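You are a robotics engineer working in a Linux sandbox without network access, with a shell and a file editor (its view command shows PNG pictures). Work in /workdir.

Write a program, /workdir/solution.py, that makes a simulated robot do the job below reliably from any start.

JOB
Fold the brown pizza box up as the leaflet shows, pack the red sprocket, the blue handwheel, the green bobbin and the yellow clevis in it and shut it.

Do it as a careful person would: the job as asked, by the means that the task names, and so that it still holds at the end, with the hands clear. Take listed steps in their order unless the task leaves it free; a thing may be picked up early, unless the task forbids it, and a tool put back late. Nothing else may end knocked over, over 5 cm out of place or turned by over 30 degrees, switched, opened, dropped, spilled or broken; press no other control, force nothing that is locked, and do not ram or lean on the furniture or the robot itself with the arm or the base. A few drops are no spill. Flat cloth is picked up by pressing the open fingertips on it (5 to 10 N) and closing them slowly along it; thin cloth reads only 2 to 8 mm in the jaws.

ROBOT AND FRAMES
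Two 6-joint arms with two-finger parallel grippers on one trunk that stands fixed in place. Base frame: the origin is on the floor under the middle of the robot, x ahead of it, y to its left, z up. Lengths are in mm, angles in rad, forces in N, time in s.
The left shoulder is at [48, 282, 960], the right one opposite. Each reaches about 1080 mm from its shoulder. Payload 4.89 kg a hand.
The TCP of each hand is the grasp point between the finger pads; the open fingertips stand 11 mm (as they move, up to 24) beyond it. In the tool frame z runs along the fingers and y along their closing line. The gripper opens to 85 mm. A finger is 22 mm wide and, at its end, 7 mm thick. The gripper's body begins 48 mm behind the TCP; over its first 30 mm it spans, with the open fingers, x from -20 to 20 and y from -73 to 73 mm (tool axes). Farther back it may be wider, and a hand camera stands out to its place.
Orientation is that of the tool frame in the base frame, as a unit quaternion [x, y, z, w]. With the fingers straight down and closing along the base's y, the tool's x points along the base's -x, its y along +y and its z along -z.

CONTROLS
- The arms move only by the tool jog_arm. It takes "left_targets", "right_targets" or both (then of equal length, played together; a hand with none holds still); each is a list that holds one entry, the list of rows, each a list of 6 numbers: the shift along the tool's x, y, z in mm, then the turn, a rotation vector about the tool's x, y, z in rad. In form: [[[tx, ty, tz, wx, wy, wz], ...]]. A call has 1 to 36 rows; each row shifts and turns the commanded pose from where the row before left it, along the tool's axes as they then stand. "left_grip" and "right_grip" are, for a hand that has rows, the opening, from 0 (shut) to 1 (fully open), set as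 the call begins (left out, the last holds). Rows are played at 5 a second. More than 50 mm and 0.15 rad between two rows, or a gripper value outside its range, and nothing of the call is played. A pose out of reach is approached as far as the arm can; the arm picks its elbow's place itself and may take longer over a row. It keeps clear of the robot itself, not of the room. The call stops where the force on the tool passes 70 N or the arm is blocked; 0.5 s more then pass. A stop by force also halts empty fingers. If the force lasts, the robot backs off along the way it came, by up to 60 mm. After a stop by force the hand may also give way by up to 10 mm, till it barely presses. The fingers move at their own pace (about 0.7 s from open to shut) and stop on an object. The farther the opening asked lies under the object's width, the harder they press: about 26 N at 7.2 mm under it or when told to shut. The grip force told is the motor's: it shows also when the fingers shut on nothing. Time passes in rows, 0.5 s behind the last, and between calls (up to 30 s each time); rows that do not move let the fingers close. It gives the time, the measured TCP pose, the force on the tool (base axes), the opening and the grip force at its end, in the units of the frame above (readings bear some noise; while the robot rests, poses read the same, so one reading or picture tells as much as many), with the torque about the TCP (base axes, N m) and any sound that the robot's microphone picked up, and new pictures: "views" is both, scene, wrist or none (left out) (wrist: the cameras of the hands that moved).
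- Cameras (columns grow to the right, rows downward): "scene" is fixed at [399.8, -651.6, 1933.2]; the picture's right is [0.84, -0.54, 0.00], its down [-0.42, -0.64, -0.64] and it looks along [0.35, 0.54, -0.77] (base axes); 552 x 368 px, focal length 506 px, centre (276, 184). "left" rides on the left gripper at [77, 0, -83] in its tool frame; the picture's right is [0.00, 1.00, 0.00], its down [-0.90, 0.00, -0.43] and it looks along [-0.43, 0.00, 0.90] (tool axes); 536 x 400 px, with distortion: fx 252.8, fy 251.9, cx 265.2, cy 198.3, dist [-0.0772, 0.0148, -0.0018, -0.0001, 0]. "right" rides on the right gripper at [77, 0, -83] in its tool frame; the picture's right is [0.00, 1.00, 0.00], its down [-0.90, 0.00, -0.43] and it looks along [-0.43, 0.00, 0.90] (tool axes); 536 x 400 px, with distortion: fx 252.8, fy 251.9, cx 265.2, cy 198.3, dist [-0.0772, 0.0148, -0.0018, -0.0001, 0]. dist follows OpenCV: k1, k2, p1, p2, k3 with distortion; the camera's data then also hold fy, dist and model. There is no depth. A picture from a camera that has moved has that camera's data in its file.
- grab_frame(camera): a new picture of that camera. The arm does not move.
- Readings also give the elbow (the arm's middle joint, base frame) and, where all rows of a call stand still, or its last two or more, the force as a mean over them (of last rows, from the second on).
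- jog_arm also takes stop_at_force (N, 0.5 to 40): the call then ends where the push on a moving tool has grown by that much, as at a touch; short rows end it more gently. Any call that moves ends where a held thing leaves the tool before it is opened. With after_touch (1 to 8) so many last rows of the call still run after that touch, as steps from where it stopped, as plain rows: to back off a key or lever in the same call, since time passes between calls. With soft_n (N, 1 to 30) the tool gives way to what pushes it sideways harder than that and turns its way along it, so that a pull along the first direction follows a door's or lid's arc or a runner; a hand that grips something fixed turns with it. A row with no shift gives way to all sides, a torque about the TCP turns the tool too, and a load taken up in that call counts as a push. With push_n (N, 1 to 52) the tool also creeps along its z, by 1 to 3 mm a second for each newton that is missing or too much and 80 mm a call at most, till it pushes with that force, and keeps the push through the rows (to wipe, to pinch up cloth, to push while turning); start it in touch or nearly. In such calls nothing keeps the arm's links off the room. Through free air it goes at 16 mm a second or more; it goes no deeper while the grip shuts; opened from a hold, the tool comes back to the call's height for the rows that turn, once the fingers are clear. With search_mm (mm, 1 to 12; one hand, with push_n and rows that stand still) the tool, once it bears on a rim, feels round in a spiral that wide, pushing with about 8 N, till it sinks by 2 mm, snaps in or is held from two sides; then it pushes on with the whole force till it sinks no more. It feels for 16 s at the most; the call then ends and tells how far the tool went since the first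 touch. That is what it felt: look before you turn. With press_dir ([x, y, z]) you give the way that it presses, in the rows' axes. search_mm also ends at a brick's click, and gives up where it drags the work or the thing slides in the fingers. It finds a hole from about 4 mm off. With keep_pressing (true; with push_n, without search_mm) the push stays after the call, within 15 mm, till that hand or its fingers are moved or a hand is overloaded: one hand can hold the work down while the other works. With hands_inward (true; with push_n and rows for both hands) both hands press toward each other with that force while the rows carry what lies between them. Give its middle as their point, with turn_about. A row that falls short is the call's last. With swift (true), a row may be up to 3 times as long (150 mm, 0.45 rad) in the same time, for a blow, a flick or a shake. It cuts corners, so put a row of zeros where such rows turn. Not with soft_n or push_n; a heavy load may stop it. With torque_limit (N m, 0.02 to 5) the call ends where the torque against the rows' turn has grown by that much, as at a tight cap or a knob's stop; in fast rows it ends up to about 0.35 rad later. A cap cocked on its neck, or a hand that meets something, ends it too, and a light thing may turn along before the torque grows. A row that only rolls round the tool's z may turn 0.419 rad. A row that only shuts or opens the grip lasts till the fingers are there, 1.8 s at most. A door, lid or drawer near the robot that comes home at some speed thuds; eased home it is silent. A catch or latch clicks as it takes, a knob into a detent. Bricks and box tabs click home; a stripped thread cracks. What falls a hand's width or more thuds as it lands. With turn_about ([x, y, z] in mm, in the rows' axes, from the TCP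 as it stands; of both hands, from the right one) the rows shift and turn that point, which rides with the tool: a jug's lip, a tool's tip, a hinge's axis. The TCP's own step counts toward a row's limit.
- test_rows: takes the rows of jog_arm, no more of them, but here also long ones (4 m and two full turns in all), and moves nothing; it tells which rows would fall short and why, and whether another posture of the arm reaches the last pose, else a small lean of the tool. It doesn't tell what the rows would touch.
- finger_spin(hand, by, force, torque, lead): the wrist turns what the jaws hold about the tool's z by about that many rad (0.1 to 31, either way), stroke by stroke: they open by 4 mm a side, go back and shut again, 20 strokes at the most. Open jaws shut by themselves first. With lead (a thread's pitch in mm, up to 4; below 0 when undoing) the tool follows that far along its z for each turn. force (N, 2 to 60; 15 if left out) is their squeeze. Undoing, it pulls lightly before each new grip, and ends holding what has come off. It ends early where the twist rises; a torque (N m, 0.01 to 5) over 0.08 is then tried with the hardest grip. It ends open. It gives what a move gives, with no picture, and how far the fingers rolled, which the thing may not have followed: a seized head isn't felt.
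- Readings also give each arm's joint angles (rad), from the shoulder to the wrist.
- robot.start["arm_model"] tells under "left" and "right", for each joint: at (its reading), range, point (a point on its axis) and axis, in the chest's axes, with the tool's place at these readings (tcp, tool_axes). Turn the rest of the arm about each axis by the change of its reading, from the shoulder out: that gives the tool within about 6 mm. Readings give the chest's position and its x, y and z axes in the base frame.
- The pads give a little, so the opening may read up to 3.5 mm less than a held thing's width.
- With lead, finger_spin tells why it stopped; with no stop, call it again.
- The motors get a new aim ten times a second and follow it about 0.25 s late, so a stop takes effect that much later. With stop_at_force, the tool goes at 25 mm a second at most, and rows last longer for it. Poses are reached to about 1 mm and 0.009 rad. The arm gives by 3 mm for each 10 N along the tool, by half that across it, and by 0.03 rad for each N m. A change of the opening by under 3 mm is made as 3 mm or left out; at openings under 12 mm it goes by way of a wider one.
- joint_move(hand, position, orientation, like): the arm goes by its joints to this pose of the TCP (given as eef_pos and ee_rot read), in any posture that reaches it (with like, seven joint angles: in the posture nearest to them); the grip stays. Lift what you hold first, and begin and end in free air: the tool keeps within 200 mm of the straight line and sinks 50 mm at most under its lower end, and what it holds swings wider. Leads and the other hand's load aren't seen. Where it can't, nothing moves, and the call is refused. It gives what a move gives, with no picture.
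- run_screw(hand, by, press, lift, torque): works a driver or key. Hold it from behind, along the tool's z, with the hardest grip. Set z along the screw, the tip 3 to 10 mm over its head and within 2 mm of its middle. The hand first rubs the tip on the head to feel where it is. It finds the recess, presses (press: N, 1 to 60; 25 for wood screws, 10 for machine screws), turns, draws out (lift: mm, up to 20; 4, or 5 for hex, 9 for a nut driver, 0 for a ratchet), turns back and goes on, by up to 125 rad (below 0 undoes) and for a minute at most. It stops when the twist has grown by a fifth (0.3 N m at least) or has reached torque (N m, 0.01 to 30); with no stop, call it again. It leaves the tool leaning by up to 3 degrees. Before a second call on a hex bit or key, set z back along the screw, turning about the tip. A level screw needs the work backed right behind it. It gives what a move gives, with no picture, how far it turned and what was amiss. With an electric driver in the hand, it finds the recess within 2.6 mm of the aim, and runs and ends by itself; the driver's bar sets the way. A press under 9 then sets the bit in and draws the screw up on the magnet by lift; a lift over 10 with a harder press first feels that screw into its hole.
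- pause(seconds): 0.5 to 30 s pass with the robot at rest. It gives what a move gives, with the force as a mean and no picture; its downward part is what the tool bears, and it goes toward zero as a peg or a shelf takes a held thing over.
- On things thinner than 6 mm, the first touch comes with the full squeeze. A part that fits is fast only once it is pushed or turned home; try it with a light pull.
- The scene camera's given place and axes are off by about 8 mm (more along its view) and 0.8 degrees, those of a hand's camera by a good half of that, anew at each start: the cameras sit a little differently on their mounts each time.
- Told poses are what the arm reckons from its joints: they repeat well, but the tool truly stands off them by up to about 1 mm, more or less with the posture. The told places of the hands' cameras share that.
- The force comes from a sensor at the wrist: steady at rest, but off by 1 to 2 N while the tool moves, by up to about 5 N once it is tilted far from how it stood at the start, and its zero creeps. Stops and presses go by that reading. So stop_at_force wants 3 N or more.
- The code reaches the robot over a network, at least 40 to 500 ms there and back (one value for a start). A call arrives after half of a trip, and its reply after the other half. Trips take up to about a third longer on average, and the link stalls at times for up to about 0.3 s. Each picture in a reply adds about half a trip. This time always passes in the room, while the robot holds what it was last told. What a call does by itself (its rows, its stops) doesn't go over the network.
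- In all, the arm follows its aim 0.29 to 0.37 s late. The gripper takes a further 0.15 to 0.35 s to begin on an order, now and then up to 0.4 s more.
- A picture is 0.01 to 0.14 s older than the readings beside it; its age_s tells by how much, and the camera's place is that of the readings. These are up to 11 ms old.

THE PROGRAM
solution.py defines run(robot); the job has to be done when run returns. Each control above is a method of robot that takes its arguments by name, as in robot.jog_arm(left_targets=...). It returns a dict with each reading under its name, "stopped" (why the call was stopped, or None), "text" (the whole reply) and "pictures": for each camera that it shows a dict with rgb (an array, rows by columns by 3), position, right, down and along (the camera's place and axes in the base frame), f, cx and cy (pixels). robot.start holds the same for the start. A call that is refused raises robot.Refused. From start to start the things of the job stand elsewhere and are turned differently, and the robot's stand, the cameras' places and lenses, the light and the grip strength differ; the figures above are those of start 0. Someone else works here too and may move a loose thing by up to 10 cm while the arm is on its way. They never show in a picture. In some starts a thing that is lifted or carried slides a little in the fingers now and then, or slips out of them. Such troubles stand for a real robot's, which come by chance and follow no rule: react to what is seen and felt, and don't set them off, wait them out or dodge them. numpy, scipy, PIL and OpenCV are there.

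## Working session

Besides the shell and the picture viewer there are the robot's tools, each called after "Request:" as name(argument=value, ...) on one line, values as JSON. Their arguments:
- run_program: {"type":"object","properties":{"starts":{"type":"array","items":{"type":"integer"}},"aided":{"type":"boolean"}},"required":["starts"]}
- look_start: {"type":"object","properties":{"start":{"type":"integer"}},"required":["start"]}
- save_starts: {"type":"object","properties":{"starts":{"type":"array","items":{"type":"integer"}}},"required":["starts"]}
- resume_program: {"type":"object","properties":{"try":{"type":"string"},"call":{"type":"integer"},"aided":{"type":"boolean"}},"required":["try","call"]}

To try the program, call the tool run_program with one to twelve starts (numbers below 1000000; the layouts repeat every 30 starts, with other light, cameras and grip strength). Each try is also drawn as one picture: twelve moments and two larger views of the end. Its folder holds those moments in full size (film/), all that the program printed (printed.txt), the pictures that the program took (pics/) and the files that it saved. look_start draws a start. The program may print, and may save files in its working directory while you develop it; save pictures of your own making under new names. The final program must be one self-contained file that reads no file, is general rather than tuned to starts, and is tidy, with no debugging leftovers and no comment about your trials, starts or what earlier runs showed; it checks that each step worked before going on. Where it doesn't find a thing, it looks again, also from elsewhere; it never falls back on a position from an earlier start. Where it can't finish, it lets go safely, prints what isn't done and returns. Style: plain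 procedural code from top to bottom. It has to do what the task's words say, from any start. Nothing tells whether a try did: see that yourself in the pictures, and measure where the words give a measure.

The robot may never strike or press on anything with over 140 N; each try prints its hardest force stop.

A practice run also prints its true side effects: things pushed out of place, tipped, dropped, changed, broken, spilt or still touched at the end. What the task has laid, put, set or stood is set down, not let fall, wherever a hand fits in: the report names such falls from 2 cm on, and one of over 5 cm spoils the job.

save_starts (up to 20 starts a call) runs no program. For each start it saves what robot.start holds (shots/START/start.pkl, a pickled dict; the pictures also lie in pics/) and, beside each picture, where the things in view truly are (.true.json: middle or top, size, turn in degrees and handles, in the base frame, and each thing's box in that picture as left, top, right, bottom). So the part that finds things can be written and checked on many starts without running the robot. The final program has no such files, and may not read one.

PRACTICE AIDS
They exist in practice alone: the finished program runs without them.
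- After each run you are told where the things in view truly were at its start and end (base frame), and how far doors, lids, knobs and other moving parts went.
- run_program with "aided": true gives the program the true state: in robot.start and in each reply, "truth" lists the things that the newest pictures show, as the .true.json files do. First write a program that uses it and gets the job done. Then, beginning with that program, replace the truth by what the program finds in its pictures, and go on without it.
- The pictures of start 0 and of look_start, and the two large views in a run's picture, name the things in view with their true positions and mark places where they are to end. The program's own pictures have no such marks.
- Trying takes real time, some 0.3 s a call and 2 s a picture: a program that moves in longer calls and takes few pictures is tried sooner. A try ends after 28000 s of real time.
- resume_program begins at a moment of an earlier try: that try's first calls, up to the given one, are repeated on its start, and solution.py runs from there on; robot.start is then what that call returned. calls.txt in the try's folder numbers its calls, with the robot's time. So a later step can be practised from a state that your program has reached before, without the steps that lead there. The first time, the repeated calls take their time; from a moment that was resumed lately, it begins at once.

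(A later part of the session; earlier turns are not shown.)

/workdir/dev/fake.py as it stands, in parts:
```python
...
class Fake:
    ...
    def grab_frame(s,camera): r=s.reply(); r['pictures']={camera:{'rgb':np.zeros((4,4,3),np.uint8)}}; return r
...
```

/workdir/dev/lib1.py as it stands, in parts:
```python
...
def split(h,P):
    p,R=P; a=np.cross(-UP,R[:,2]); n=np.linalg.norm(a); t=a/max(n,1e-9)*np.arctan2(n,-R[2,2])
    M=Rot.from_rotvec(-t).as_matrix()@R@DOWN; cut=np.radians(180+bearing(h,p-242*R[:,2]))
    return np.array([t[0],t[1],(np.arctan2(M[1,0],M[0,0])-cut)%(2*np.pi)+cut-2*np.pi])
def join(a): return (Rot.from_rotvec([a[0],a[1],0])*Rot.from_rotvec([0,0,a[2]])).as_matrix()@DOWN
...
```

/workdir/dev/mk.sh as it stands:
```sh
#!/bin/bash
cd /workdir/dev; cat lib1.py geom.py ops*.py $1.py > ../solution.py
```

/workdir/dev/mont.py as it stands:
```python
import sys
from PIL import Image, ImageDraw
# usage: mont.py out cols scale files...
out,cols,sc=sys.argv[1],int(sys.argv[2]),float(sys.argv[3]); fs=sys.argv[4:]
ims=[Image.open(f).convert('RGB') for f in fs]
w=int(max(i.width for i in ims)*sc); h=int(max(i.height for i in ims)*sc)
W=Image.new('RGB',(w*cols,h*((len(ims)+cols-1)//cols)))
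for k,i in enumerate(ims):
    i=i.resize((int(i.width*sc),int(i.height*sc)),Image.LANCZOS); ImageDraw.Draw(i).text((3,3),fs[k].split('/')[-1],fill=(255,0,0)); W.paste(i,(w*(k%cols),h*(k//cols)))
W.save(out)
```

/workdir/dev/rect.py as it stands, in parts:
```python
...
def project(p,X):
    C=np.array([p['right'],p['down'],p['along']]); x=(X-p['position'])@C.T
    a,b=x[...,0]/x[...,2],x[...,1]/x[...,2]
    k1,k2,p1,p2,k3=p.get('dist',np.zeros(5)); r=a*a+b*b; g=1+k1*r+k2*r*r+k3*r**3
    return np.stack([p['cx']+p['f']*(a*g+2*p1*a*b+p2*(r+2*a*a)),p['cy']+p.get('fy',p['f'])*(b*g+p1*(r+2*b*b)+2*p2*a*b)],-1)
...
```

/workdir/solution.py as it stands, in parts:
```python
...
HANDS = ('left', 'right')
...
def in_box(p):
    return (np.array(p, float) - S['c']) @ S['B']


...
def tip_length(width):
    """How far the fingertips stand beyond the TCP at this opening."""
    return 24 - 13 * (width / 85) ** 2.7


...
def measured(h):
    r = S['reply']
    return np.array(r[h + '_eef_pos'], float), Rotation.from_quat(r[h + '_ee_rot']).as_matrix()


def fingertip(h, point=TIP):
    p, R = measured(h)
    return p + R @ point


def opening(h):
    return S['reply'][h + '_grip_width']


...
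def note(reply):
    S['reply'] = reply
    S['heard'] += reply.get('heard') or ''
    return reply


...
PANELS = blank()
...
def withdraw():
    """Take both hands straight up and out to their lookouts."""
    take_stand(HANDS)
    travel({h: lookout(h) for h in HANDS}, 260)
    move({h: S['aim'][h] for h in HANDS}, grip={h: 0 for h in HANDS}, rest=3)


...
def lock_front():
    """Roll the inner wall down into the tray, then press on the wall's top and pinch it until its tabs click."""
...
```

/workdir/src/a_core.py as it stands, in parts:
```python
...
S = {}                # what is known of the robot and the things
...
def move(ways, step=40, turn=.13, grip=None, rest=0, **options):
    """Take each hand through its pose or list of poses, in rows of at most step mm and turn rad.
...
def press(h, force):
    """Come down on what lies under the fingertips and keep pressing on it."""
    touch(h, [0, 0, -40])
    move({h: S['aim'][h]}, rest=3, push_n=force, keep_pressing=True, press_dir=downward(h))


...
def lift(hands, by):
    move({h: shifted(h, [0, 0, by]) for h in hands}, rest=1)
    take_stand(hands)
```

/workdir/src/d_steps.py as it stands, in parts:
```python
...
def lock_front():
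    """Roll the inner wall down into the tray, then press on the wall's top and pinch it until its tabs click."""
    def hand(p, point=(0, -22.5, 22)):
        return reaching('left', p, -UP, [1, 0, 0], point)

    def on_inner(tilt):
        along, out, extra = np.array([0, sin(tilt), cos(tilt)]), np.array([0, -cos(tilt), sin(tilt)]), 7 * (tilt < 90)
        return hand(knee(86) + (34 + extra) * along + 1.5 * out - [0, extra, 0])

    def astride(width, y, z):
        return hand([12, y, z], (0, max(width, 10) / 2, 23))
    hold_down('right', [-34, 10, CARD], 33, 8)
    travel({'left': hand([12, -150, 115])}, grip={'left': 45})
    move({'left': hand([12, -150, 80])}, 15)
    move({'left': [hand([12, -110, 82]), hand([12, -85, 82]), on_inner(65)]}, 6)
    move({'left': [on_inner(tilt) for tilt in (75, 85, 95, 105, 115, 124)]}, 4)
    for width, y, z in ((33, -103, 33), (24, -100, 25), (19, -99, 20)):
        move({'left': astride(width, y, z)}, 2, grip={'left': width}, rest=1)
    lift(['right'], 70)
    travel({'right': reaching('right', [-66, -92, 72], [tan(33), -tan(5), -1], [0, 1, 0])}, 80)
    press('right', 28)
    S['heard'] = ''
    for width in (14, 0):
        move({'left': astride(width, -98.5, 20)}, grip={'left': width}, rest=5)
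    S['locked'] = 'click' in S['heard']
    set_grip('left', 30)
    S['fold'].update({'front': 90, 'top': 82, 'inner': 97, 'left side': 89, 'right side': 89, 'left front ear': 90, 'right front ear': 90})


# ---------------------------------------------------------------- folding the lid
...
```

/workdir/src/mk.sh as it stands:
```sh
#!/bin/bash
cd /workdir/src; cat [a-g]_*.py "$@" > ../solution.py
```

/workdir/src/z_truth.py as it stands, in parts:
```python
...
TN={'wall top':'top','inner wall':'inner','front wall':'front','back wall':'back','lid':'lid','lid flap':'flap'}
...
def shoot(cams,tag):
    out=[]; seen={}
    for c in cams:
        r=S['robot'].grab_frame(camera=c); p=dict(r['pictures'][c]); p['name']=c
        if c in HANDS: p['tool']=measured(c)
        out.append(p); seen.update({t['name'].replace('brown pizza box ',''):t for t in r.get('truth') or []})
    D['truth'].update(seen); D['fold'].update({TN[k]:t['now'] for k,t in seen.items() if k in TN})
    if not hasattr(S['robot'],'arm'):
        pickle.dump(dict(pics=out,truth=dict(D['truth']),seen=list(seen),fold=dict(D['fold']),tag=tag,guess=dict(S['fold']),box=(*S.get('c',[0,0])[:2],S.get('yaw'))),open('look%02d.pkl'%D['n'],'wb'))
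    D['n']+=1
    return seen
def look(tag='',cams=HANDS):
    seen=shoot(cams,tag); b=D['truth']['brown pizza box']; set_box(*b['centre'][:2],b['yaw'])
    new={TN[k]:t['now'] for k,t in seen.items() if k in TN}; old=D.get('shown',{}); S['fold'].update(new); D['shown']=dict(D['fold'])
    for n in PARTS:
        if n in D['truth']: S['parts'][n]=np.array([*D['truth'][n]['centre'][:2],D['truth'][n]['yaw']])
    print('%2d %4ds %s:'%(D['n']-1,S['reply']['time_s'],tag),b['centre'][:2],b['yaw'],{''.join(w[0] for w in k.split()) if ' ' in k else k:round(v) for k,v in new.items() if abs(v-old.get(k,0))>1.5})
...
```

```bash
cd /workdir; cat runs/030_start0/calls.txt | sed -n '1,14p;165,200p' | cut -c1-170; ls runs/030_start0 runs/030_start0/film | head -50 | tr '\n' ' '; cat runs/023_start0/printed.txt | cut -c1-200 | tail -30
```

```text
1 2.4 s jog_arm
2 2.4 s grab_frame
3 2.5 s grab_frame
4 2.6 s grab_frame
5 6.1 s jog_arm
6 12.2 s jog_arm
7 13.8 s jog_arm
8 16.2 s jog_arm
9 20.9 s jog_arm
10 22.5 s jog_arm
11 22.6 s grab_frame
12 22.6 s grab_frame
13 24.4 s jog_arm
14 28.4 s jog_arm
165 431.2 s jog_arm
166 431.2 s grab_frame
167 431.3 s grab_frame
168 433.7 s jog_arm
169 435.1 s jog_arm
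170 436.7 s jog_arm
171 441.0 s jog_arm
172 442.4 s jog_arm
173 446.1 s jog_arm
174 449.3 s jog_arm
175 451.3 s jog_arm
176 453.2 s jog_arm
177 455.5 s jog_arm
178 456.8 s jog_arm
179 460.4 s jog_arm
180 462.0 s jog_arm
181 463.5 s jog_arm
182 466.1 s jog_arm
183 468.1 s jog_arm
184 470.9 s jog_arm
185 476.9 s jog_arm
186 478.8 s jog_arm
187 478.9 s grab_frame
188 479.0 s grab_frame
189 481.4 s jog_arm
190 482.8 s jog_arm
191 484.4 s jog_arm
192 488.6 s jog_arm
193 490.0 s jog_arm
194 493.8 s jog_arm
195 496.9 s jog_arm
196 499.6 s jog_arm
197 501.5 s jog_arm
198 503.1 s jog_arm
199 505.4 s jog_arm
200 508.9 s jog_arm
runs/030_start0: calls.txt film film.png pics printed.txt solution.py  runs/030_start0/film: 00_0s.png 01_28s.png 02_56s.png 03_79s.png 04_105s.png 05_134s.png 06_176s.png 07_224s.png 08_293s.png 09_367s.png 10_466s.png 11_574s.png    {'wt': 44.3, 'iw': 116.0, 'fw': 89.5, 'ls': 87.5, 'rfe': 89.6, 'lbe': 80.9, 'bw': -2.9, 'rs': 87.5, 'rbe': 84.2, 'l': -2.0} [736.0, 177.0, 742.0] 91.0 0 
press r tip [-45.9 -92.5  56.4] F [-4.1  4.1 24.5] w 0.0
   {'wt': 51.9, 'iw': 108.4, 'fw': 88.9, 'ls': 87.6, 'rfe': 89.5, 'lbe': 80.9, 'bw': -2.9, 'rs': 87.6, 'rbe': 84.2, 'l': -2.0} [737.0, 177.0, 742.0] 91.0 0 
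pinch l tip [ 14.4 -90.8  18. ] F [ 2.  -1.9 -0.2] w 16.5
   r tip [-45.8 -92.1  55.9] F [-3.9  4.8 23.6] w 0.0
   {'wt': 59.1, 'iw': 108.7, 'fw': 89.3, 'ls': 87.7, 'rfe': 89.5, 'lbe': 80.9, 'bw': -2.9, 'rs': 87.7, 'rbe': 84.2, 'l': -2.0} [737.0, 177.0, 742.0] 91.0 0 
pinch l tip [ 14.5 -92.3  18. ] F [ 3.  -2.9 -0.9] w 14.1
   r tip [-45.7 -92.3  55.6] F [-3.5  5.5 24. ] w 0.0
   {'wt': 63.3, 'iw': 108.6, 'fw': 89.5, 'ls': 87.9, 'rfe': 89.7, 'lbe': 80.9, 'bw': -2.9, 'rs': 87.9, 'rbe': 84.2, 'l': -2.0} [737.0, 177.0, 743.0] 91.0 1 
   HEARD {'heard': 'click, click'}
pinch l tip [ 14.1 -94.2  18.3] F [ 2.8 -3.9 -0.5] w 10.3
   r tip [-45.7 -92.   53.8] F [-6.1  7.4 23.3] w 0.0
   {'wt': 80.6, 'iw': 98.8, 'fw': 89.5, 'ls': 88.7, 'rfe': 89.6, 'lbe': 80.9, 'bw': -2.8, 'rs': 88.7, 'rbe': 84.2, 'l': -1.9} [737.0, 177.0, 743.0] 91.0 1 
pinch l tip [ 14.1 -94.5  18.4] F [ 3.3 -4.1 -0.7] w 9.7
   r tip [-45.6 -91.7  53.6] F [-3.9  7.2 25. ] w 0.0
   {'wt': 81.6, 'iw': 98.9, 'fw': 89.6, 'ls': 88.8, 'rfe': 89.6, 'lbe': 80.9, 'bw': -2.8, 'rs': 88.8, 'rbe': 84.2, 'l': -1.9} [737.0, 177.0, 743.0] 91.0 1 
 [0.008, 0.963, 0.265, 0.042]
right_force: [-7.2, -3.9, 25.0]
right_mean force: [-7.67, -4.76, 24.52]
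right_still pressing with: 25
right_wrist_torque: [0.21, 0.18, 0.08]
right_grip_width: 0.0
right_finger_force: 21.5
right_joint angles: [0.349, 1.131, 0.0, 0.829, 2.246, 1.103, 0.433]
right_elbow: [419.1, -282.1, 1141.0]
left joints allow a turn about the tool's z of: [1.571, -4.363]
chest position: [-0.5, -0.2, 960.1]
chest axes: [[1.0, 0.0, 0.0007], [0.0, 1.0, 0.0001], [-0.0007, -0.0001, 1.0]]
  open {'wt': 81.9, 'iw': 97.2, 'fw': 89.5, 'ls': 88.8, 'rfe': 89.6, 'lbe': 80.9, 'bw': -2.8, 'rs': 88.8, 'rbe': 84.2, 'l': -1.9, 'lfe': 89.6} [737.0, 177.0, 743.0] 91.0 1 
  rolled {'wt': 81.9, 'iw': 97.2, 'fw': 89.5, 'ls': 88.8, 'rfe': 89.6, 'lbe': 80.9, 'bw': -2.9, 'rs': 88.8, 'rbe': 84.2, 'lfe': 89.6} [738.0, 176.0, 742.0] 91.0 0 
```

```bash
cd /workdir && ls runs/030_start0/*.pkl runs/030_start0/pics | head -8; find runs/030_start0 -name "*.pkl" | head -3; python3 dev/mont.py /tmp/a.png 2 1 runs/030_start0/film/10_466s.png runs/030_start0/pics/187*.png runs/030_start0/pics/188*.png runs/030_start0/pics/166*.png
```

```text
runs/030_start0/pics:
000_left.json
000_left.png
000_right.json
000_right.png
000_scene.json
000_scene.png
002_scene.jsonls: cannot access 'runs/030_start0/*.pkl': No such file or directory
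Traceback (most recent call last):
  File "/workdir/dev/mont.py", line 5, in <module>
    ims=[Image.open(f).convert('RGB') for f in fs]
         ~~~~~~~~~~^^^
FileNotFoundError: [Errno 2] No such file or directory: 'runs/030_start0/pics/166*.png'
```

```bash
cd /workdir && ls runs/030_start0/pics/*.png | xargs -n1 basename | tr '\n' ' '; cat runs/030_start0/pics/002_scene.json | head -c 600; python3 - <<'P'
import sys; sys.path.insert(0,'/workdir/dev'); from sub import sub
sub('z_truth.py',"if not hasattr(S['robot'],'arm'):","if type(S['robot']).__name__!='Fake':")
P
```

```text
000_left.png 000_right.png 000_scene.png 002_scene.png 003_left.png 004_right.png 013_left.png 014_right.png 025_left.png 026_right.png 036_left.png 037_right.png 050_left.png 051_right.png 055_left.png 057_left.png 062_right.png 065_right.png 082_left.png 083_right.png 096_left.png 097_right.png 110_left.png 111_right.png 124_left.png 125_right.png 137_left.png 138_right.png 150_left.png 151_right.png 163_left.png 164_right.png 171_left.png 172_right.png 187_left.png 188_right.png 203_left.png 204_right.png 226_left.png 227_right.png 250_left.png 251_right.png 272_left.png 273_right.png {"position": [399.8, -651.6, 1933.2], "right": [0.839, -0.5442, 0.0], "down": [-0.417, -0.6429, -0.6424], "along": [0.3496, 0.539, -0.7663], "f": 505.5, "cx": 276.0, "cy": 184.0, "age_s": 0.063}
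```

```bash
cd /workdir/runs/030_start0 && python3 ../../dev/mont.py /tmp/a.png 2 1 film/10_466s.png pics/226_left.png pics/050_left.png pics/051_right.png
```

```text
(no output)
```

View /tmp/a.png

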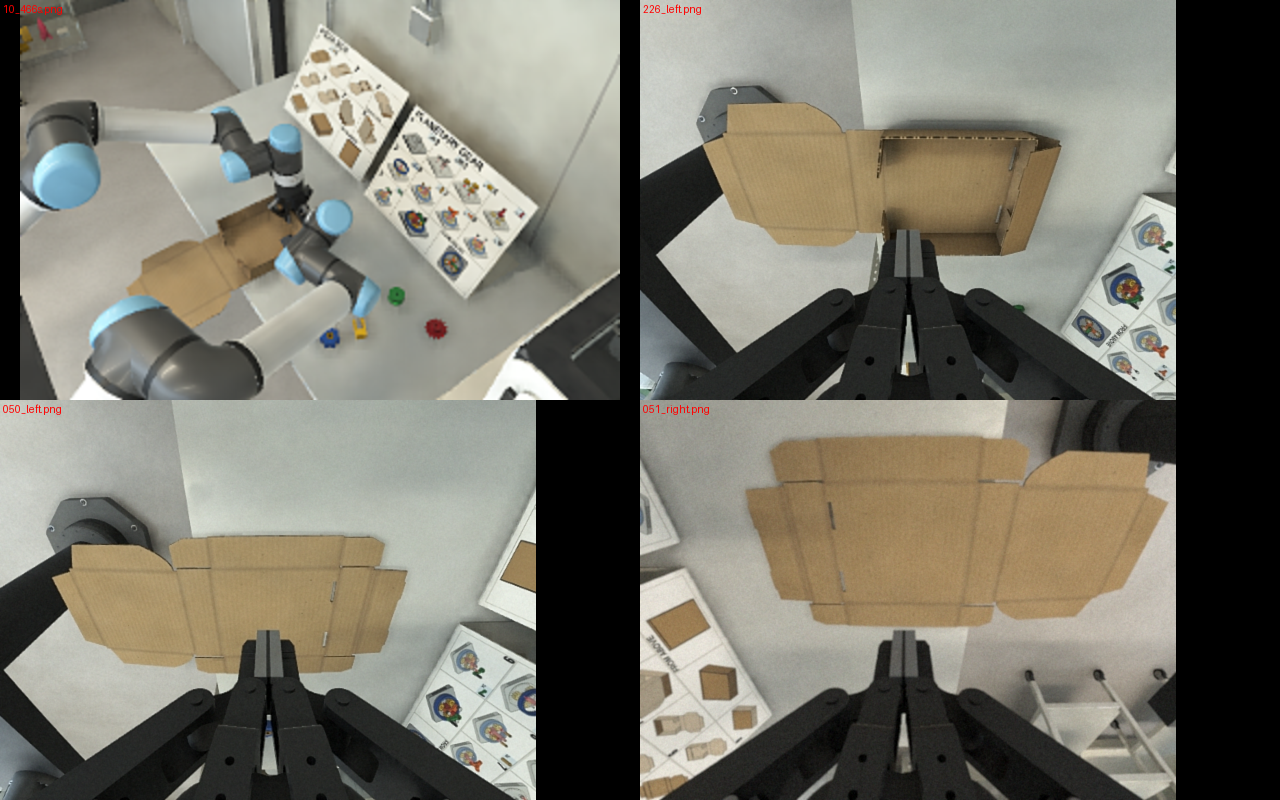

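```bash
cd /workdir/runs/030_start0 && python3 - <<'P'
import json,numpy as np,cv2,sys
sys.path.insert(0,'/workdir/dev'); from rect import project
for n in ('050_left','051_right','004_right','003_left'):
    p=json.load(open(f'pics/{n}.json')); p={k:np.array(v) for k,v in p.items()}; im=cv2.imread(f'pics/{n}.png').astype(np.float32)
    out=[]
    for y in range(-400,700,50):
        X,Y=np.meshgrid(np.arange(570,700,1.),np.arange(y-10,y+10,1.))
        uv=project(p,np.stack([X,Y,0*X+740],-1)).astype(np.float32)
        if uv.min()<0 or uv[...,0].max()>535 or uv[...,1].max()>399: continue
        r=cv2.remap(im,uv[...,0],uv[...,1],1).mean(0); d=np.linalg.norm(r[4:]-r[:-4],axis=1)
        if r.min()>90 and (r[:,2]-r[:,0]).max()<30: out.append((y,572+int(d.argmax()),int(d.max())))
    print(n,out)
P
```

```text
050_left [(350, 641, 98), (400, 641, 48)]
051_right [(350, 638, 49)]
004_right [(-400, 611, 81), (-350, 611, 100), (-300, 605, 32), (-250, 641, 73), (-200, 641, 59), (-150, 641, 72), (-100, 641, 77), (-50, 641, 72), (0, 641, 54)]
003_left [(50, 643, 107), (500, 641, 41), (550, 641, 40), (600, 641, 34), (650, 640, 34)]
```

```bash
cd /workdir && python3 - <<'P'
import json,numpy as np,cv2,sys,pickle
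sys.path.insert(0,'/workdir/dev'); from rect import project
E={}
for n in range(30):
    P=pickle.load(open(f'shots/{n}/start.pkl','rb'))['pictures']; res=[]
    for c in ('left','right','scene'):
        p=P[c]; im=p['rgb'].astype(np.float32); votes=np.zeros(296)
        for y in range(-420,720,20):
            X,Y=np.meshgrid(np.arange(500,800,1.),np.arange(y-10,y+10,2.))
            uv=project(p,np.stack([X,Y,0*X+740],-1)).astype(np.float32)
            r=cv2.remap(im,uv[...,0],uv[...,1],1).mean(0); d=np.linalg.norm(r[4:]-r[:-4],axis=1)
            ok=(r.min(1)>70)&((r[:,0]-r[:,2])<35)&(np.abs((uv.mean(0)-[268,200])/[268,200]).max(1)<1); ok=cv2.erode(ok.astype(np.uint8),np.ones((13,1)))[2:-2,0]
            votes+=np.minimum(d,15)*ok
        votes-=cv2.medianBlur(np.uint8(np.clip(votes/4,0,255))[:,None],31)[:,0]*4.
        votes=cv2.GaussianBlur(votes[:,None],(1,7),1.5)[:,0]
        res.append((502+int(votes.argmax()),int(votes.max())))
    print(n,res,end=' | ' if n%2==0 else '\n')
P
```

```text
0 [(641, 269), (626, 272), (620, 155)] | 1 [(631, 154), (628, 245), (537, 95)]
2 [(585, 330), (588, 175), (576, 456)] | 3 [(576, 91), (590, 257), (569, 64)]
4 [(678, 157), (679, 213), (682, 96)] | 5 [(586, 168), (592, 52), (587, 300)]
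6 [(588, 340), (590, 216), (577, 88)] | 7 [(579, 307), (581, 237), (595, 104)]
8 [(582, 402), (583, 270), (585, 220)] | 9 [(585, 305), (579, 251), (579, 268)]
10 [(623, 276), (631, 253), (621, 21)] | 11 [(584, 410), (583, 153), (586, 146)]
12 [(621, 317), (626, 268), (551, 49)] | 13 [(639, 505), (622, 234), (641, 515)]
14 [(588, 398), (591, 176), (589, 373)] | 15 [(576, 240), (589, 278), (579, 94)]
16 [(584, 291), (570, 299), (583, 146)] | 17 [(626, 290), (640, 187), (627, 122)]
18 [(580, 414), (578, 249), (589, 265)] | 19 [(581, 346), (585, 212), (576, 174)]
20 [(633, 216), (633, 250), (661, 170)] | 21 [(586, 306), (588, 380), (605, 318)]
22 [(644, 320), (639, 292), (640, 272)] | 23 [(679, 352), (674, 310), (584, 262)]
24 [(591, 242), (582, 286), (570, 108)] | 25 [(590, 215), (576, 285), (607, 123)]
26 [(584, 236), (581, 275), (578, 186)] | 27 [(584, 357), (587, 222), (521, 264)]
28 [(585, 342), (587, 156), (574, 207)] | 29 [(579, 318), (581, 340), (578, 122)]
```

```bash
cd /workdir/src && python3 - <<'P'
import json
e={n:584 for n in range(30)}
for n in (0,13,17,22): e[n]=639
for n in (1,10,12,20): e[n]=629
for n in (4,23): e[n]=680
json.dump(e,open('edges.json','w'))
P
cat > y_dev.py <<'P'
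# ---- dev: resuming and tracing
import inspect
def begin(robot,edge,fold=None,cams=('scene','left','right')):
    S.update(robot=robot, heard='', table=740.2, edge=edge, fold={name: 0. for name in PANELS}, parts={}, carrying=False)
    note(robot.start); S['aim']={h:measured(h) for h in HANDS}; S['fold'].update(fold or {}); look('resume',cams)
def short(k): return ''.join(w[0] for w in k.split()) if ' ' in k else k
def trace(*fns,cams=('scene',),hands=HANDS):
    plain=globals()['move']; last={}
    def traced(ways,*a,**k):
        st=inspect.stack(0); mine=[f for f in st if f.function in fns]
        try: return plain(ways,*a,**k)
        finally:
            if mine and st[1].function!='travel':
                out='L%d '%mine[0].lineno
                for h in hands:
                    out+='%s %s F%s w%.0f '%(h[0],np.round(in_box(fingertip(h,(0,0,tip_length(opening(h)))))).astype(int),np.round(np.array(S['reply'][h+'_force'])@S['B']).astype(int),opening(h))
                seen={}
                for c in cams: seen.update({t['name'].replace('brown pizza box ',''):t for t in S['robot'].grab_frame(camera=c).get('truth') or []})
                new={short(TN[n]):round(t['now']) for n,t in seen.items() if n in TN}
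                if 'brown pizza box' in seen: b=seen['brown pizza box']; new['box']=[round(v) for v in (*in_box(b['centre']),b['yaw'])]
                print(out,{n:v for n,v in new.items() if last.get(n)!=v},S['reply'].get('heard') or ''); last.update(new)
    globals()['move']=traced
P
cat > /tmp/r.py <<'P'
def run(robot):
    begin(robot,638); trace('lock_front',cams=('scene','left'))
    lock_front(); withdraw(); look('end')
P
./mk.sh z_truth.py y_dev.py /tmp/r.py; grep -n "def lock_front" ../solution.py
```

```text
539:def lock_front():
```

Request:
resume_program(try="030_start0", call=167, aided=true)

```text
start 0: the program ran to its end; ended at 483 s after 52 calls; force stops 0; side effects: none; picture: runs/031_start0/film.png
truly, at the start (base frame, mm): brown pizza box middle [828.0, 106.0, 741.0], turned 21.0 degrees; red sprocket middle [967.0, -289.0, 750.0], turned 73.0 degrees; brown pizza box inside top [828.0, 107.0, 743.0], turned 21.0 degrees; blue handwheel middle [742.0, -170.0, 751.0], turned 142.0 degrees; green bobbin middle [941.0, -170.0, 752.0], turned -124.0 degrees; yellow clevis middle [814.0, -189.0, 750.0], turned 65.0 degrees; brown pizza box left back ear middle [677.0, 177.0, 741.0], turned to 0.0 degrees (shut 90.0, open 0.0); brown pizza box left lid wing middle [643.0, 292.0, 741.0], turned to 0.0 degrees (shut 90.0, open 0.0); brown pizza box back wall middle [785.0, 219.0, 741.0], turned to -0.0 degrees (shut 90.0, open 0.0); brown pizza box lid middle [743.0, 327.0, 741.0], turned to 0.0 degrees (shut 90.0, open 0.0); brown pizza box left side middle [720.0, 64.0, 741.0], turned to 0.0 degrees (shut 90.0, open 0.0); brown pizza box lid flap middle [703.0, 431.0, 741.0], turned to 0.0 degrees (shut 90.0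, open 0.0); brown pizza box right lid wing middle [841.0, 368.0, 741.0], turned to 0.0 degrees (shut 90.0, open 0.0); brown pizza box right back ear middle [893.0, 260.0, 741.0], turned to 0.0 degrees (shut 90.0, open 0.0); brown pizza box right side middle [937.0, 147.0, 741.0], turned to 0.0 degrees (shut 90.0, open 0.0); brown pizza box left front ear middle [764.0, -50.0, 741.0], turned to -0.0 degrees (shut 90.0, open 0.0)
truly, at the end (base frame, mm): brown pizza box middle [752.0, 164.0, 742.0], turned 89.0 degrees; red sprocket middle [967.0, -289.0, 750.0], turned 73.0 degrees; brown pizza box inside top [751.0, 164.0, 743.0], turned 89.0 degrees; blue handwheel middle [742.0, -170.0, 751.0], turned 142.0 degrees; green bobbin middle [941.0, -170.0, 752.0], turned -124.0 degrees; yellow clevis middle [814.0, -189.0, 750.0], turned 65.0 degrees; brown pizza box left back ear middle [655.0, 99.0, 769.0], turned to 83.6 degrees (shut 90.0, open 0.0); brown pizza box left side middle [751.0, 70.0, 766.0], turned to 84.4 degrees (shut 90.0, open 0.0); brown pizza box right back ear middle [656.0, 233.0, 770.0], turned to 81.8 degrees (shut 90.0, open 0.0); brown pizza box right side middle [754.0, 259.0, 766.0], turned to 82.2 degrees (shut 90.0, open 0.0); brown pizza box left front ear middle [847.0, 98.0, 769.0], turned to 85.6 degrees (shut 90.0, open 0.0); brown pizza box inner wall middle [856.0, 162.0, 794.0], turned to 73.9 degrees (shut 90.0, open 0.0); brown pizza box right front ear middle [849.0, 228.0, 770.0], turned to 84.3 degrees (shut 90.0, open 0.0); brown pizza box back wall middle [631.0, 166.0, 741.0], turned to -1.9 degrees (shut 90.0, open 0.0); brown pizza box wall top middle [879.0, 162.0, 784.0], turned to 37.2 degrees (shut 90.0, open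 0.0); brown pizza box front wall middle [864.0, 162.0, 761.0], turned to 52.2 degrees (shut 90.0, open 0.0)
truly, parts that move: brown pizza box left back ear turns from 90 (shut) to 0 (open) degrees: 0 at the start, -18.7 to 143.7 on the way, 83.6 at the end; brown pizza box left lid wing turns from 90 (shut) to 0 (open) degrees: 0 at the start, 0 to 0 on the way, -0 at the end; brown pizza box back wall turns from 90 (shut) to 0 (open) degrees: -0 at the start, -3.5 to 1.5 on the way, -1.9 at the end; brown pizza box lid turns from 90 (shut) to 0 (open) degrees: 0 at the start, -4.3 to 0 on the way, -2.5 at the end; brown pizza box left side turns from 90 (shut) to 0 (open) degrees: 0 at the start, 0 to 142.8 on the way, 84.4 at the end; brown pizza box lid flap turns from 90 (shut) to 0 (open) degrees: 0 at the start, 0 to 0 on the way, 0 at the end; brown pizza box right lid wing turns from 90 (shut) to 0 (open) degrees: 0 at the start, -1.6 to 0 on the way, -1.5 at the end; brown pizza box right back ear turns from 90 (shut) to 0 (open) degrees: 0 at the start, -9.1 to 140.2 on the way, 81.8 at the end
 0  431s resume: [756.0, 164.0] 89.0 {'rbe': 84, 'rs': 83, 'lbe': 82, 'ls': 81, 'rfe': 86, 'lfe': 84, 'inner': 44, 'front': 51}
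L550 l [106  61 235] F[ 0 -1 -1] w0 r [-35  10   9] F[0 0 0] w0  {'rs': 83, 'rbe': 84, 'rfe': 86, 'back': 0, 'front': 51, 'lbe': 82, 'ls': 81, 'top': 2, 'inner': 44, 'lfe': 84, 'box': [0, 0, 2, 89]} 
L550 l [106  61 236] F[ 0 -1  0] w0 r [-35  10   8] F[-3  5 25] w0  {'box': [0, 0, 1, 89]} 
L552 l [  13 -172   83] F[ 0 -1  0] w46 r [-35  10   8] F[-2  5 25] w0  {'box': [0, -1, 1, 89]} 
L553 l [ 13 -92  76] F[ 0 -2  0] w45 r [-35  10   8] F[-3  5 25] w0  {'inner': 56, 'top': 5, 'front': 90, 'lfe': 91, 'rfe': 90, 'ls': 80, 'box': [1, -1, 1, 89]} 
L554 l [ 13 -90  44] F[2 6 9] w48 r [-35  10   8] F[-2  4 24] w0  {'top': 11, 'inner': 104, 'lfe': 89, 'ls': 81} 
L556 l [ 12 -86  38] F[0 1 9] w34 r [-35   9   9] F[-1  1 24] w0  {'top': 14, 'inner': 111, 'lfe': 90, 'ls': 83, 'box': [0, -2, 1, 89]} 
L556 l [ 13 -88  31] F[ 1  1 12] w25 r [-35   9   9] F[-1  1 25] w0  {'top': 27, 'inner': 115, 'front': 89, 'rs': 85, 'ls': 85} 
L556 l [ 13 -90  26] F[ 1  3 12] w22 r [-35   9   9] F[-1  2 25] w0  {'top': 35, 'inner': 118, 'front': 90, 'rs': 86, 'ls': 86} 
L557 l [ 13 -90  22] F[ 0 -2  4] w20 r [-34  10  64] F[ 0  0 -1] w0  {'top': 38, 'inner': 125, 'rs': 87, 'ls': 87, 'back': -1, 'box': [1, -1, 2, 89]} 
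L559 l [ 13 -90  19] F[ 0 -1  0] w21 r [-66 -92  59] F[0 0 1] w0  {'inner': 124, 'top': 34, 'box': [1, -2, 2, 89]} 
L559 l [ 13 -90  19] F[ 0 -4  0] w20 r [-66 -93  58] F[-3  6 25] w0  {'top': 36, 'back': -2, 'box': [1, -2, 3, 89]} 
L562 l [ 13 -92  19] F[ 1 -5  0] w17 r [-66 -93  57] F[-3  7 27] w0  {'top': 44, 'inner': 122, 'box': [0, -2, 3, 89]} 
L562 l [ 13 -94  19] F[ 2 -7  0] w10 r [-65 -92  56] F[-3 10 26] w0  {'top': 58, 'inner': 121, 'rs': 88, 'ls': 88, 'box': [-1, -1, 4, 90]} 
L564 l [ 13 -94  20] F[ 0  0 -1] w30 r [-65 -94  55] F[ 0  3 26] w0  {'top': 74, 'inner': 86, 'front': 88, 'rfe': 89, 'lfe': 89, 'box': [-1, -2, 4, 90]} 
 1  482s end: [752.0, 164.0] 89.0 {'ls': 82, 'inner': 74, 'top': 37}
```

```bash
cd /workdir/src && python3 - <<'P'
import sys; sys.path.insert(0,'/workdir/dev'); from sub import sub
sub('d_steps.py',"""    press('right', 28)
    S['heard'] = ''
    for width in (14, 0):
        move({'left': astride(width, -98.5, 20)}, grip={'left': width}, rest=5)
""","""    S['heard'] = ''
    press('right', 42)
    move({'left': S['aim']['left']}, rest=10)
    for width in (16, 13, 0, 14, 0, 14, 0):
        move({'left': astride(width, -98.5, 20)}, grip={'left': width}, rest=8)
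        if width == 0 and 'click' in S['heard']:
            break
""")
P
./mk.sh z_truth.py y_dev.py /tmp/r.py
```

```text
(no output)
```

Request:
resume_program(try="030_start0", call=167, aided=true)

```text
start 0: the program ran to its end; ended at 501 s after 73 calls; force stops 0; side effects: none; picture: runs/032_start0/film.png
truly, at the start (base frame, mm): brown pizza box middle [828.0, 106.0, 741.0], turned 21.0 degrees; red sprocket middle [967.0, -289.0, 750.0], turned 73.0 degrees; brown pizza box inside top [828.0, 107.0, 743.0], turned 21.0 degrees; blue handwheel middle [742.0, -170.0, 751.0], turned 142.0 degrees; green bobbin middle [941.0, -170.0, 752.0], turned -124.0 degrees; yellow clevis middle [814.0, -189.0, 750.0], turned 65.0 degrees; brown pizza box left back ear middle [677.0, 177.0, 741.0], turned to 0.0 degrees (shut 90.0, open 0.0); brown pizza box left lid wing middle [643.0, 292.0, 741.0], turned to 0.0 degrees (shut 90.0, open 0.0); brown pizza box back wall middle [785.0, 219.0, 741.0], turned to -0.0 degrees (shut 90.0, open 0.0); brown pizza box lid middle [743.0, 327.0, 741.0], turned to 0.0 degrees (shut 90.0, open 0.0); brown pizza box left side middle [720.0, 64.0, 741.0], turned to 0.0 degrees (shut 90.0, open 0.0); brown pizza box lid flap middle [703.0, 431.0, 741.0], turned to 0.0 degrees (shut 90.0, open 0.0); brown pizza box right lid wing middle [841.0, 368.0, 741.0], turned to 0.0 degrees (shut 90.0, open 0.0); brown pizza box right back ear middle [893.0, 260.0, 741.0], turned to 0.0 degrees (shut 90.0, open 0.0); brown pizza box right side middle [937.0, 147.0, 741.0], turned to 0.0 degrees (shut 90.0, open 0.0); brown pizza box left front ear middle [764.0, -50.0, 741.0], turned to -0.0 degrees (shut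 90.0, open 0.0)
truly, at the end (base frame, mm): brown pizza box middle [754.0, 161.0, 742.0], turned 91.0 degrees; red sprocket middle [967.0, -289.0, 750.0], turned 73.0 degrees; brown pizza box inside top [753.0, 161.0, 743.0], turned 91.0 degrees; blue handwheel middle [742.0, -170.0, 751.0], turned 142.0 degrees; green bobbin middle [941.0, -170.0, 752.0], turned -124.0 degrees; yellow clevis middle [814.0, -189.0, 750.0], turned 65.0 degrees; brown pizza box left back ear middle [659.0, 93.0, 769.0], turned to 83.6 degrees (shut 90.0, open 0.0); brown pizza box left side middle [756.0, 67.0, 766.0], turned to 84.5 degrees (shut 90.0, open 0.0); brown pizza box right back ear middle [656.0, 227.0, 770.0], turned to 81.9 degrees (shut 90.0, open 0.0); brown pizza box right side middle [753.0, 256.0, 766.0], turned to 82.6 degrees (shut 90.0, open 0.0); brown pizza box left front ear middle [851.0, 98.0, 769.0], turned to 85.6 degrees (shut 90.0, open 0.0); brown pizza box inner wall middle [858.0, 163.0, 793.0], turned to 72.2 degrees (shut 90.0, open 0.0); brown pizza box back wall middle [633.0, 159.0, 741.0], turned to -1.1 degrees (shut 90.0, open 0.0); brown pizza box right front ear middle [849.0, 228.0, 770.0], turned to 84.4 degrees (shut 90.0, open 0.0); brown pizza box front wall middle [866.0, 163.0, 761.0], turned to 52.0 degrees (shut 90.0, open 0.0); brown pizza box left lid wing middle [516.0, 51.0, 736.0], turned to -0.0 degrees (shut 90.0, open 0.0)
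truly, parts that move: brown pizza box left back ear turns from 90 (shut) to 0 (open) degrees: 0 at the start, 0 to 83.6 on the way, 83.6 at the end; brown pizza box left lid wing turns from 90 (shut) to 0 (open) degrees: 0 at the start, 0 to 0 on the way, -0 at the end; brown pizza box back wall turns from 90 (shut) to 0 (open) degrees: -0 at the start, -2.9 to -0 on the way, -1.1 at the end; brown pizza box lid turns from 90 (shut) to 0 (open) degrees: 0 at the start, 0 to 0 on the way, 0 at the end; brown pizza box left side turns from 90 (shut) to 0 (open) degrees: 0 at the start, 0 to 88.3 on the way, 84.5 at the end; brown pizza box lid flap turns from 90 (shut) to 0 (open) degrees: 0 at the start, 0 to 0 on the way, 0 at the end; brown pizza box right lid wing turns from 90 (shut) to 0 (open) degrees: 0 at the start, 0 to 0 on the way, 0 at the end; brown pizza box right back ear turns from 90 (shut) to 0 (open) degrees: 0 at the start, 0 to 81.9 on the way, 81.9 at the end
0 -1 -1] w0 r [-35  10   9] F[0 0 1] w0  {'rs': 83, 'rbe': 84, 'rfe': 86, 'back': 0, 'front': 51, 'lbe': 82, 'ls': 81, 'top': 2, 'inner': 44, 'lfe': 84, 'box': [0, 0, 2, 89]} 
L550 l [106  61 236] F[ 0 -1  0] w0 r [-35  10   9] F[-3  6 25] w0  {'box': [0, 0, 1, 89]} 
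L552 l [  13 -172   84] F[ 0 -1  0] w46 r [-35  10   9] F[-2  5 25] w0  {'box': [0, -1, 1, 89]} 
L553 l [ 13 -93  76] F[ 1 -2  1] w45 r [-35  10   9] F[-2  5 25] w0  {'inner': 56, 'top': 4, 'front': 90, 'lfe': 91, 'rfe': 90, 'ls': 80, 'box': [1, -1, 1, 89]} 
L554 l [ 13 -91  44] F[0 6 9] w48 r [-34  10   9] F[-2  4 24] w0  {'top': 10, 'inner': 104, 'lfe': 89, 'ls': 81} 
L556 l [ 13 -86  38] F[-1  1 10] w35 r [-35   9   9] F[-1  1 25] w0  {'top': 14, 'inner': 111, 'lfe': 90, 'ls': 83, 'box': [1, -3, 1, 89]} 
L556 l [ 13 -88  34] F[ 0  3 17] w26 r [-35   9   9] F[-1  1 24] w0  {'top': 23, 'inner': 115, 'rs': 84, 'ls': 84} 
L556 l [ 13 -90  27] F[ 0  0 12] w21 r [-35   9   9] F[-1  1 25] w0  {'top': 38, 'inner': 117, 'rs': 86, 'ls': 86} 
L557 l [ 13 -90  21] F[0 0 3] w20 r [-35  11  64] F[ 0  0 -1] w0  {'top': 37, 'inner': 122, 'rs': 87, 'ls': 87, 'back': -1, 'box': [1, -2, 2, 89]} 
L560 l [ 13 -90  20] F[ 0 -1  0] w20 r [-66 -92  59] F[ 0 -1  2] w0  {'top': 36, 'inner': 123} 
L560 l [ 13 -90  21] F[ 0 -5 -2] w20 r [-66 -93  57] F[-3  7 36] w0  {'top': 37, 'inner': 122, 'back': -2, 'box': [1, -2, 3, 89]} 
L561 l [ 13 -90  21] F[ 1 -4 -2] w21 r [-65 -93  57] F[-2  6 40] w0  {'top': 41, 'inner': 118, 'box': [0, -2, 2, 89]} 
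L563 l [ 13 -91  20] F[ 1 -4  0] w16 r [-66 -93  55] F[-1  7 41] w0  {'top': 72, 'inner': 100, 'front': 89, 'rs': 88, 'ls': 88, 'back': -3, 'box': [-3, 0, 5, 92]} 
L563 l [ 13 -91  20] F[ 1 -4  0] w16 r [-66 -93  55] F[-1  7 41] w0  {} 
L563 l [ 12 -92  19] F[2 0 0] w15 r [-66 -93  55] F[-1  7 40] w0  {'box': [-3, -1, 3, 92]} 
L563 l [ 12 -93  19] F[-1 -1  0] w14 r [-66 -94  55] F[-1  6 41] w0  {'box': [-2, -2, 2, 91]} 
L563 l [ 12 -93  19] F[ 0 -4 -1] w15 r [-66 -94  55] F[-1  4 40] w0  {'back': -2, 'box': [-3, -2, 2, 91]} 
L563 l [ 12 -93  19] F[-1 -3 -1] w14 r [-66 -94  55] F[-1  5 40] w0  {'inner': 101} 
L563 l [ 12 -93  19] F[-1 -4 -1] w14 r [-65 -94  55] F[-1  4 40] w0  {'back': -1, 'box': [-3, -2, 2, 92]} 
L563 l [ 12 -94  19] F[-2 -2 -1] w14 r [-65 -94  55] F[-1  4 40] w0  {'inner': 102, 'box': [-3, -2, 2, 91]} 
L567 l [ 12 -94  19] F[0 0 0] w30 r [-65 -95  55] F[ 0  3 40] w0  {'box': [-2, -3, 2, 91]} 
 1  501s end: [754.0, 161.0] 91.0 {'ls': 83, 'inner': 72, 'top': 40}
```

```bash
cd /workdir/src && python3 - <<'P'
import sys; sys.path.insert(0,'/workdir/dev'); from sub import sub
sub('d_steps.py',"""    press('right', 42)
    move({'left': S['aim']['left']}, rest=10)
    for width in (16, 13, 0, 14, 0, 14, 0):
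        move({'left': astride(width, -98.5, 20)}, grip={'left': width}, rest=8)
        if width == 0 and 'click' in S['heard']:
            break
""","""    for _ in range(4):
        move({'left': astride(0, -98, 24)}, grip={'left': 0}, rest=5)
        press('right', 40)
        move({'left': astride(0, -98, 16)}, 1, rest=5)
        if 'click' in S['heard']:
            break
        move({'left': astride(17, -98, 16)}, grip={'left': 17}, rest=8)
        lift(['right'], 20)
        move({'left': astride(17, -98, 24)})
""")
P
./mk.sh z_truth.py y_dev.py /tmp/r.py
```

```text
(no output)
```

Request:
resume_program(try="030_start0", call=167, aided=true)

```text
start 0: the program ran to its end; ended at 500 s after 73 calls; force stops 0; side effects: none; picture: runs/033_start0/film.png
truly, at the start (base frame, mm): brown pizza box middle [828.0, 106.0, 741.0], turned 21.0 degrees; red sprocket middle [967.0, -289.0, 750.0], turned 73.0 degrees; brown pizza box inside top [828.0, 107.0, 743.0], turned 21.0 degrees; blue handwheel middle [742.0, -170.0, 751.0], turned 142.0 degrees; green bobbin middle [941.0, -170.0, 752.0], turned -124.0 degrees; yellow clevis middle [814.0, -189.0, 750.0], turned 65.0 degrees; brown pizza box left back ear middle [677.0, 177.0, 741.0], turned to 0.0 degrees (shut 90.0, open 0.0); brown pizza box left lid wing middle [643.0, 292.0, 741.0], turned to 0.0 degrees (shut 90.0, open 0.0); brown pizza box back wall middle [785.0, 219.0, 741.0], turned to -0.0 degrees (shut 90.0, open 0.0); brown pizza box lid middle [743.0, 327.0, 741.0], turned to 0.0 degrees (shut 90.0, open 0.0); brown pizza box left side middle [720.0, 64.0, 741.0], turned to 0.0 degrees (shut 90.0, open 0.0); brown pizza box lid flap middle [703.0, 431.0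, 741.0], turned to 0.0 degrees (shut 90.0, open 0.0); brown pizza box right lid wing middle [841.0, 368.0, 741.0], turned to 0.0 degrees (shut 90.0, open 0.0); brown pizza box right back ear middle [893.0, 260.0, 741.0], turned to 0.0 degrees (shut 90.0, open 0.0); brown pizza box right side middle [937.0, 147.0, 741.0], turned to 0.0 degrees (shut 90.0, open 0.0); brown pizza box left front ear middle [764.0, -50.0, 741.0], turned to -0.0 degrees (shut 90.0, open 0.0)
truly, at the end (base frame, mm): brown pizza box middle [756.0, 163.0, 742.0], turned 90.0 degrees; red sprocket middle [967.0, -289.0, 750.0], turned 73.0 degrees; brown pizza box inside top [754.0, 163.0, 743.0], turned 90.0 degrees; blue handwheel middle [742.0, -170.0, 751.0], turned 142.0 degrees; green bobbin middle [941.0, -170.0, 752.0], turned -124.0 degrees; yellow clevis middle [814.0, -189.0, 750.0], turned 65.0 degrees; brown pizza box left back ear middle [660.0, 98.0, 767.0], turned to 83.6 degrees (shut 90.0, open 0.0); brown pizza box left side middle [757.0, 71.0, 767.0], turned to 89.6 degrees (shut 90.0, open 0.0); brown pizza box right back ear middle [659.0, 227.0, 767.0], turned to 81.9 degrees (shut 90.0, open 0.0); brown pizza box right side middle [756.0, 255.0, 767.0], turned to 89.6 degrees (shut 90.0, open 0.0); brown pizza box wall top middle [850.0, 164.0, 790.0], turned to 92.1 degrees (shut 90.0, open 0.0); brown pizza box back wall middle [635.0, 162.0, 741.0], turned to -2.1 degrees (shut 90.0, open 0.0); brown pizza box inner wall middle [846.0, 164.0, 766.0], turned to 87.0 degrees (shut 90.0, open 0.0); brown pizza box front wall middle [853.0, 164.0, 766.0], turned to 89.4 degrees (shut 90.0, open 0.0); brown pizza box left lid wing middle [516.0, 56.0, 734.0], turned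 to -0.0 degrees (shut 90.0, open 0.0); brown pizza box right lid wing middle [515.0, 268.0, 733.0], turned to -1.4 degrees (shut 90.0, open 0.0)
truly, parts that move: brown pizza box left back ear turns from 90 (shut) to 0 (open) degrees: 0 at the start, 0 to 83.6 on the way, 83.6 at the end; brown pizza box left lid wing turns from 90 (shut) to 0 (open) degrees: 0 at the start, 0 to 0 on the way, -0 at the end; brown pizza box back wall turns from 90 (shut) to 0 (open) degrees: -0 at the start, -2.2 to -0 on the way, -2.1 at the end; brown pizza box lid turns from 90 (shut) to 0 (open) degrees: 0 at the start, 0 to 0 on the way, 0 at the end; brown pizza box left side turns from 90 (shut) to 0 (open) degrees: 0 at the start, 0 to 89.6 on the way, 89.6 at the end; brown pizza box lid flap turns from 90 (shut) to 0 (open) degrees: 0 at the start, 0 to 0 on the way, 0 at the end; brown pizza box right lid wing turns from 90 (shut) to 0 (open) degrees: 0 at the start, -1.4 to 0 on the way, -1.4 at the end; brown pizza box right back ear turns from 90 (shut) to 0 (open) degrees: 0 at the start, 0 to 81.9 on the way, 81.9 at the end
1, 'top': 2, 'inner': 44, 'lfe': 84, 'box': [0, 0, 2, 89]} 
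L550 l [106  61 236] F[ 0 -1  0] w0 r [-35  10   9] F[-3  6 25] w0  {'box': [0, 0, 1, 89]} 
L552 l [  13 -172   83] F[ 0 -1  0] w46 r [-35  10   9] F[-2  5 25] w0  {'box': [0, -1, 1, 89]} 
L553 l [ 14 -93  77] F[ 1 -2  1] w45 r [-34  10   9] F[-3  5 25] w0  {'inner': 56, 'top': 4, 'front': 90, 'lfe': 91, 'rfe': 90, 'ls': 80, 'box': [1, -1, 1, 89]} 
L554 l [ 13 -91  45] F[2 6 9] w48 r [-34  10   9] F[-2  4 24] w0  {'top': 10, 'inner': 104, 'lfe': 89, 'ls': 81} 
L556 l [ 13 -86  39] F[ 1  1 10] w34 r [-35   9   9] F[-1  1 25] w0  {'top': 14, 'inner': 111, 'lfe': 90, 'ls': 83, 'box': [1, -2, 1, 89]} 
L556 l [ 13 -88  33] F[ 1  4 17] w26 r [-35   9   9] F[-1  1 24] w0  {'top': 24, 'inner': 115, 'front': 89, 'rs': 84, 'ls': 84} 
L556 l [ 13 -90  28] F[ 1  3 17] w22 r [-35   9   9] F[-1  1 25] w0  {'top': 36, 'inner': 116, 'front': 90, 'rs': 86, 'ls': 86} 
L557 l [ 13 -90  20] F[0 1 3] w20 r [-35  11  64] F[ 0 -1 -1] w0  {'inner': 122, 'top': 38, 'rs': 87, 'ls': 87, 'back': -1, 'box': [1, -2, 2, 89]} 
L561 l [ 13 -93  23] F[ 0 -1  0] w9 r [-65 -92  71] F[ 0  0 -1] w0  {'top': 58, 'inner': 121, 'front': 91, 'rs': 88, 'ls': 88, 'back': -2, 'box': [1, 0, 5, 89]} 
L562 l [ 14 -93  22] F[ 0 -1  0] w9 r [-65 -93  58] F[ 0 -1  1] w0  {'top': 59, 'inner': 120, 'front': 90, 'box': [2, 0, 3, 89]} 
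L562 l [ 14 -93  21] F[ 1 -3  0] w9 r [-65 -93  56] F[-1  5 33] w0  {'top': 60, 'box': [1, 0, 3, 89]} 
L563 l [ 14 -93  19] F[ 1 -1  8] w9 r [-64 -93  56] F[-1  5 38] w0  {'top': 65, 'inner': 115, 'box': [1, 0, 2, 90]} 
L566 l [ 14 -89  15] F[ 0 -2  0] w18 r [-64 -94  55] F[-1  5 38] w0  {'inner': 108, 'top': 70} 
L567 l [ 13 -89  13] F[ 0 -1 -1] w18 r [-64 -94  56] F[2 0 7] w0  {'inner': 102, 'top': 65} 
L568 l [ 13 -89  22] F[ 0  0 -2] w18 r [-65 -94  56] F[ 1 -1  7] w0  {'top': 64, 'inner': 100, 'box': [0, 0, 2, 90]} 
L561 l [ 14 -93  22] F[0 0 2] w9 r [-65 -93  56] F[-1  1  7] w0  {'top': 66, 'inner': 114} 
L562 l [ 14 -93  22] F[ 0 -1 -1] w9 r [-65 -93  57] F[0 1 1] w0  {} 
L562 l [ 14 -93  22] F[ 0 -4  0] w9 r [-65 -93  56] F[-3  8 35] w0  {} 
L563 l [ 14 -93  20] F[ 1 -1  9] w10 r [-65 -93  54] F[-3  8 38] w0  {'top': 82, 'inner': 98, 'rs': 89, 'ls': 89} click, click
L570 l [ 14 -94  19] F[0 0 0] w30 r [-65 -94  53] F[-2  4 38] w0  {'top': 93, 'inner': 87, 'rs': 90, 'ls': 90, 'box': [-1, -1, 2, 90]} 
 1  499s end: [756.0, 163.0] 90.0 {'rs': 90, 'ls': 90, 'top': 92, 'rfe': 90, 'lfe': 90, 'inner': 87, 'front': 89}
```

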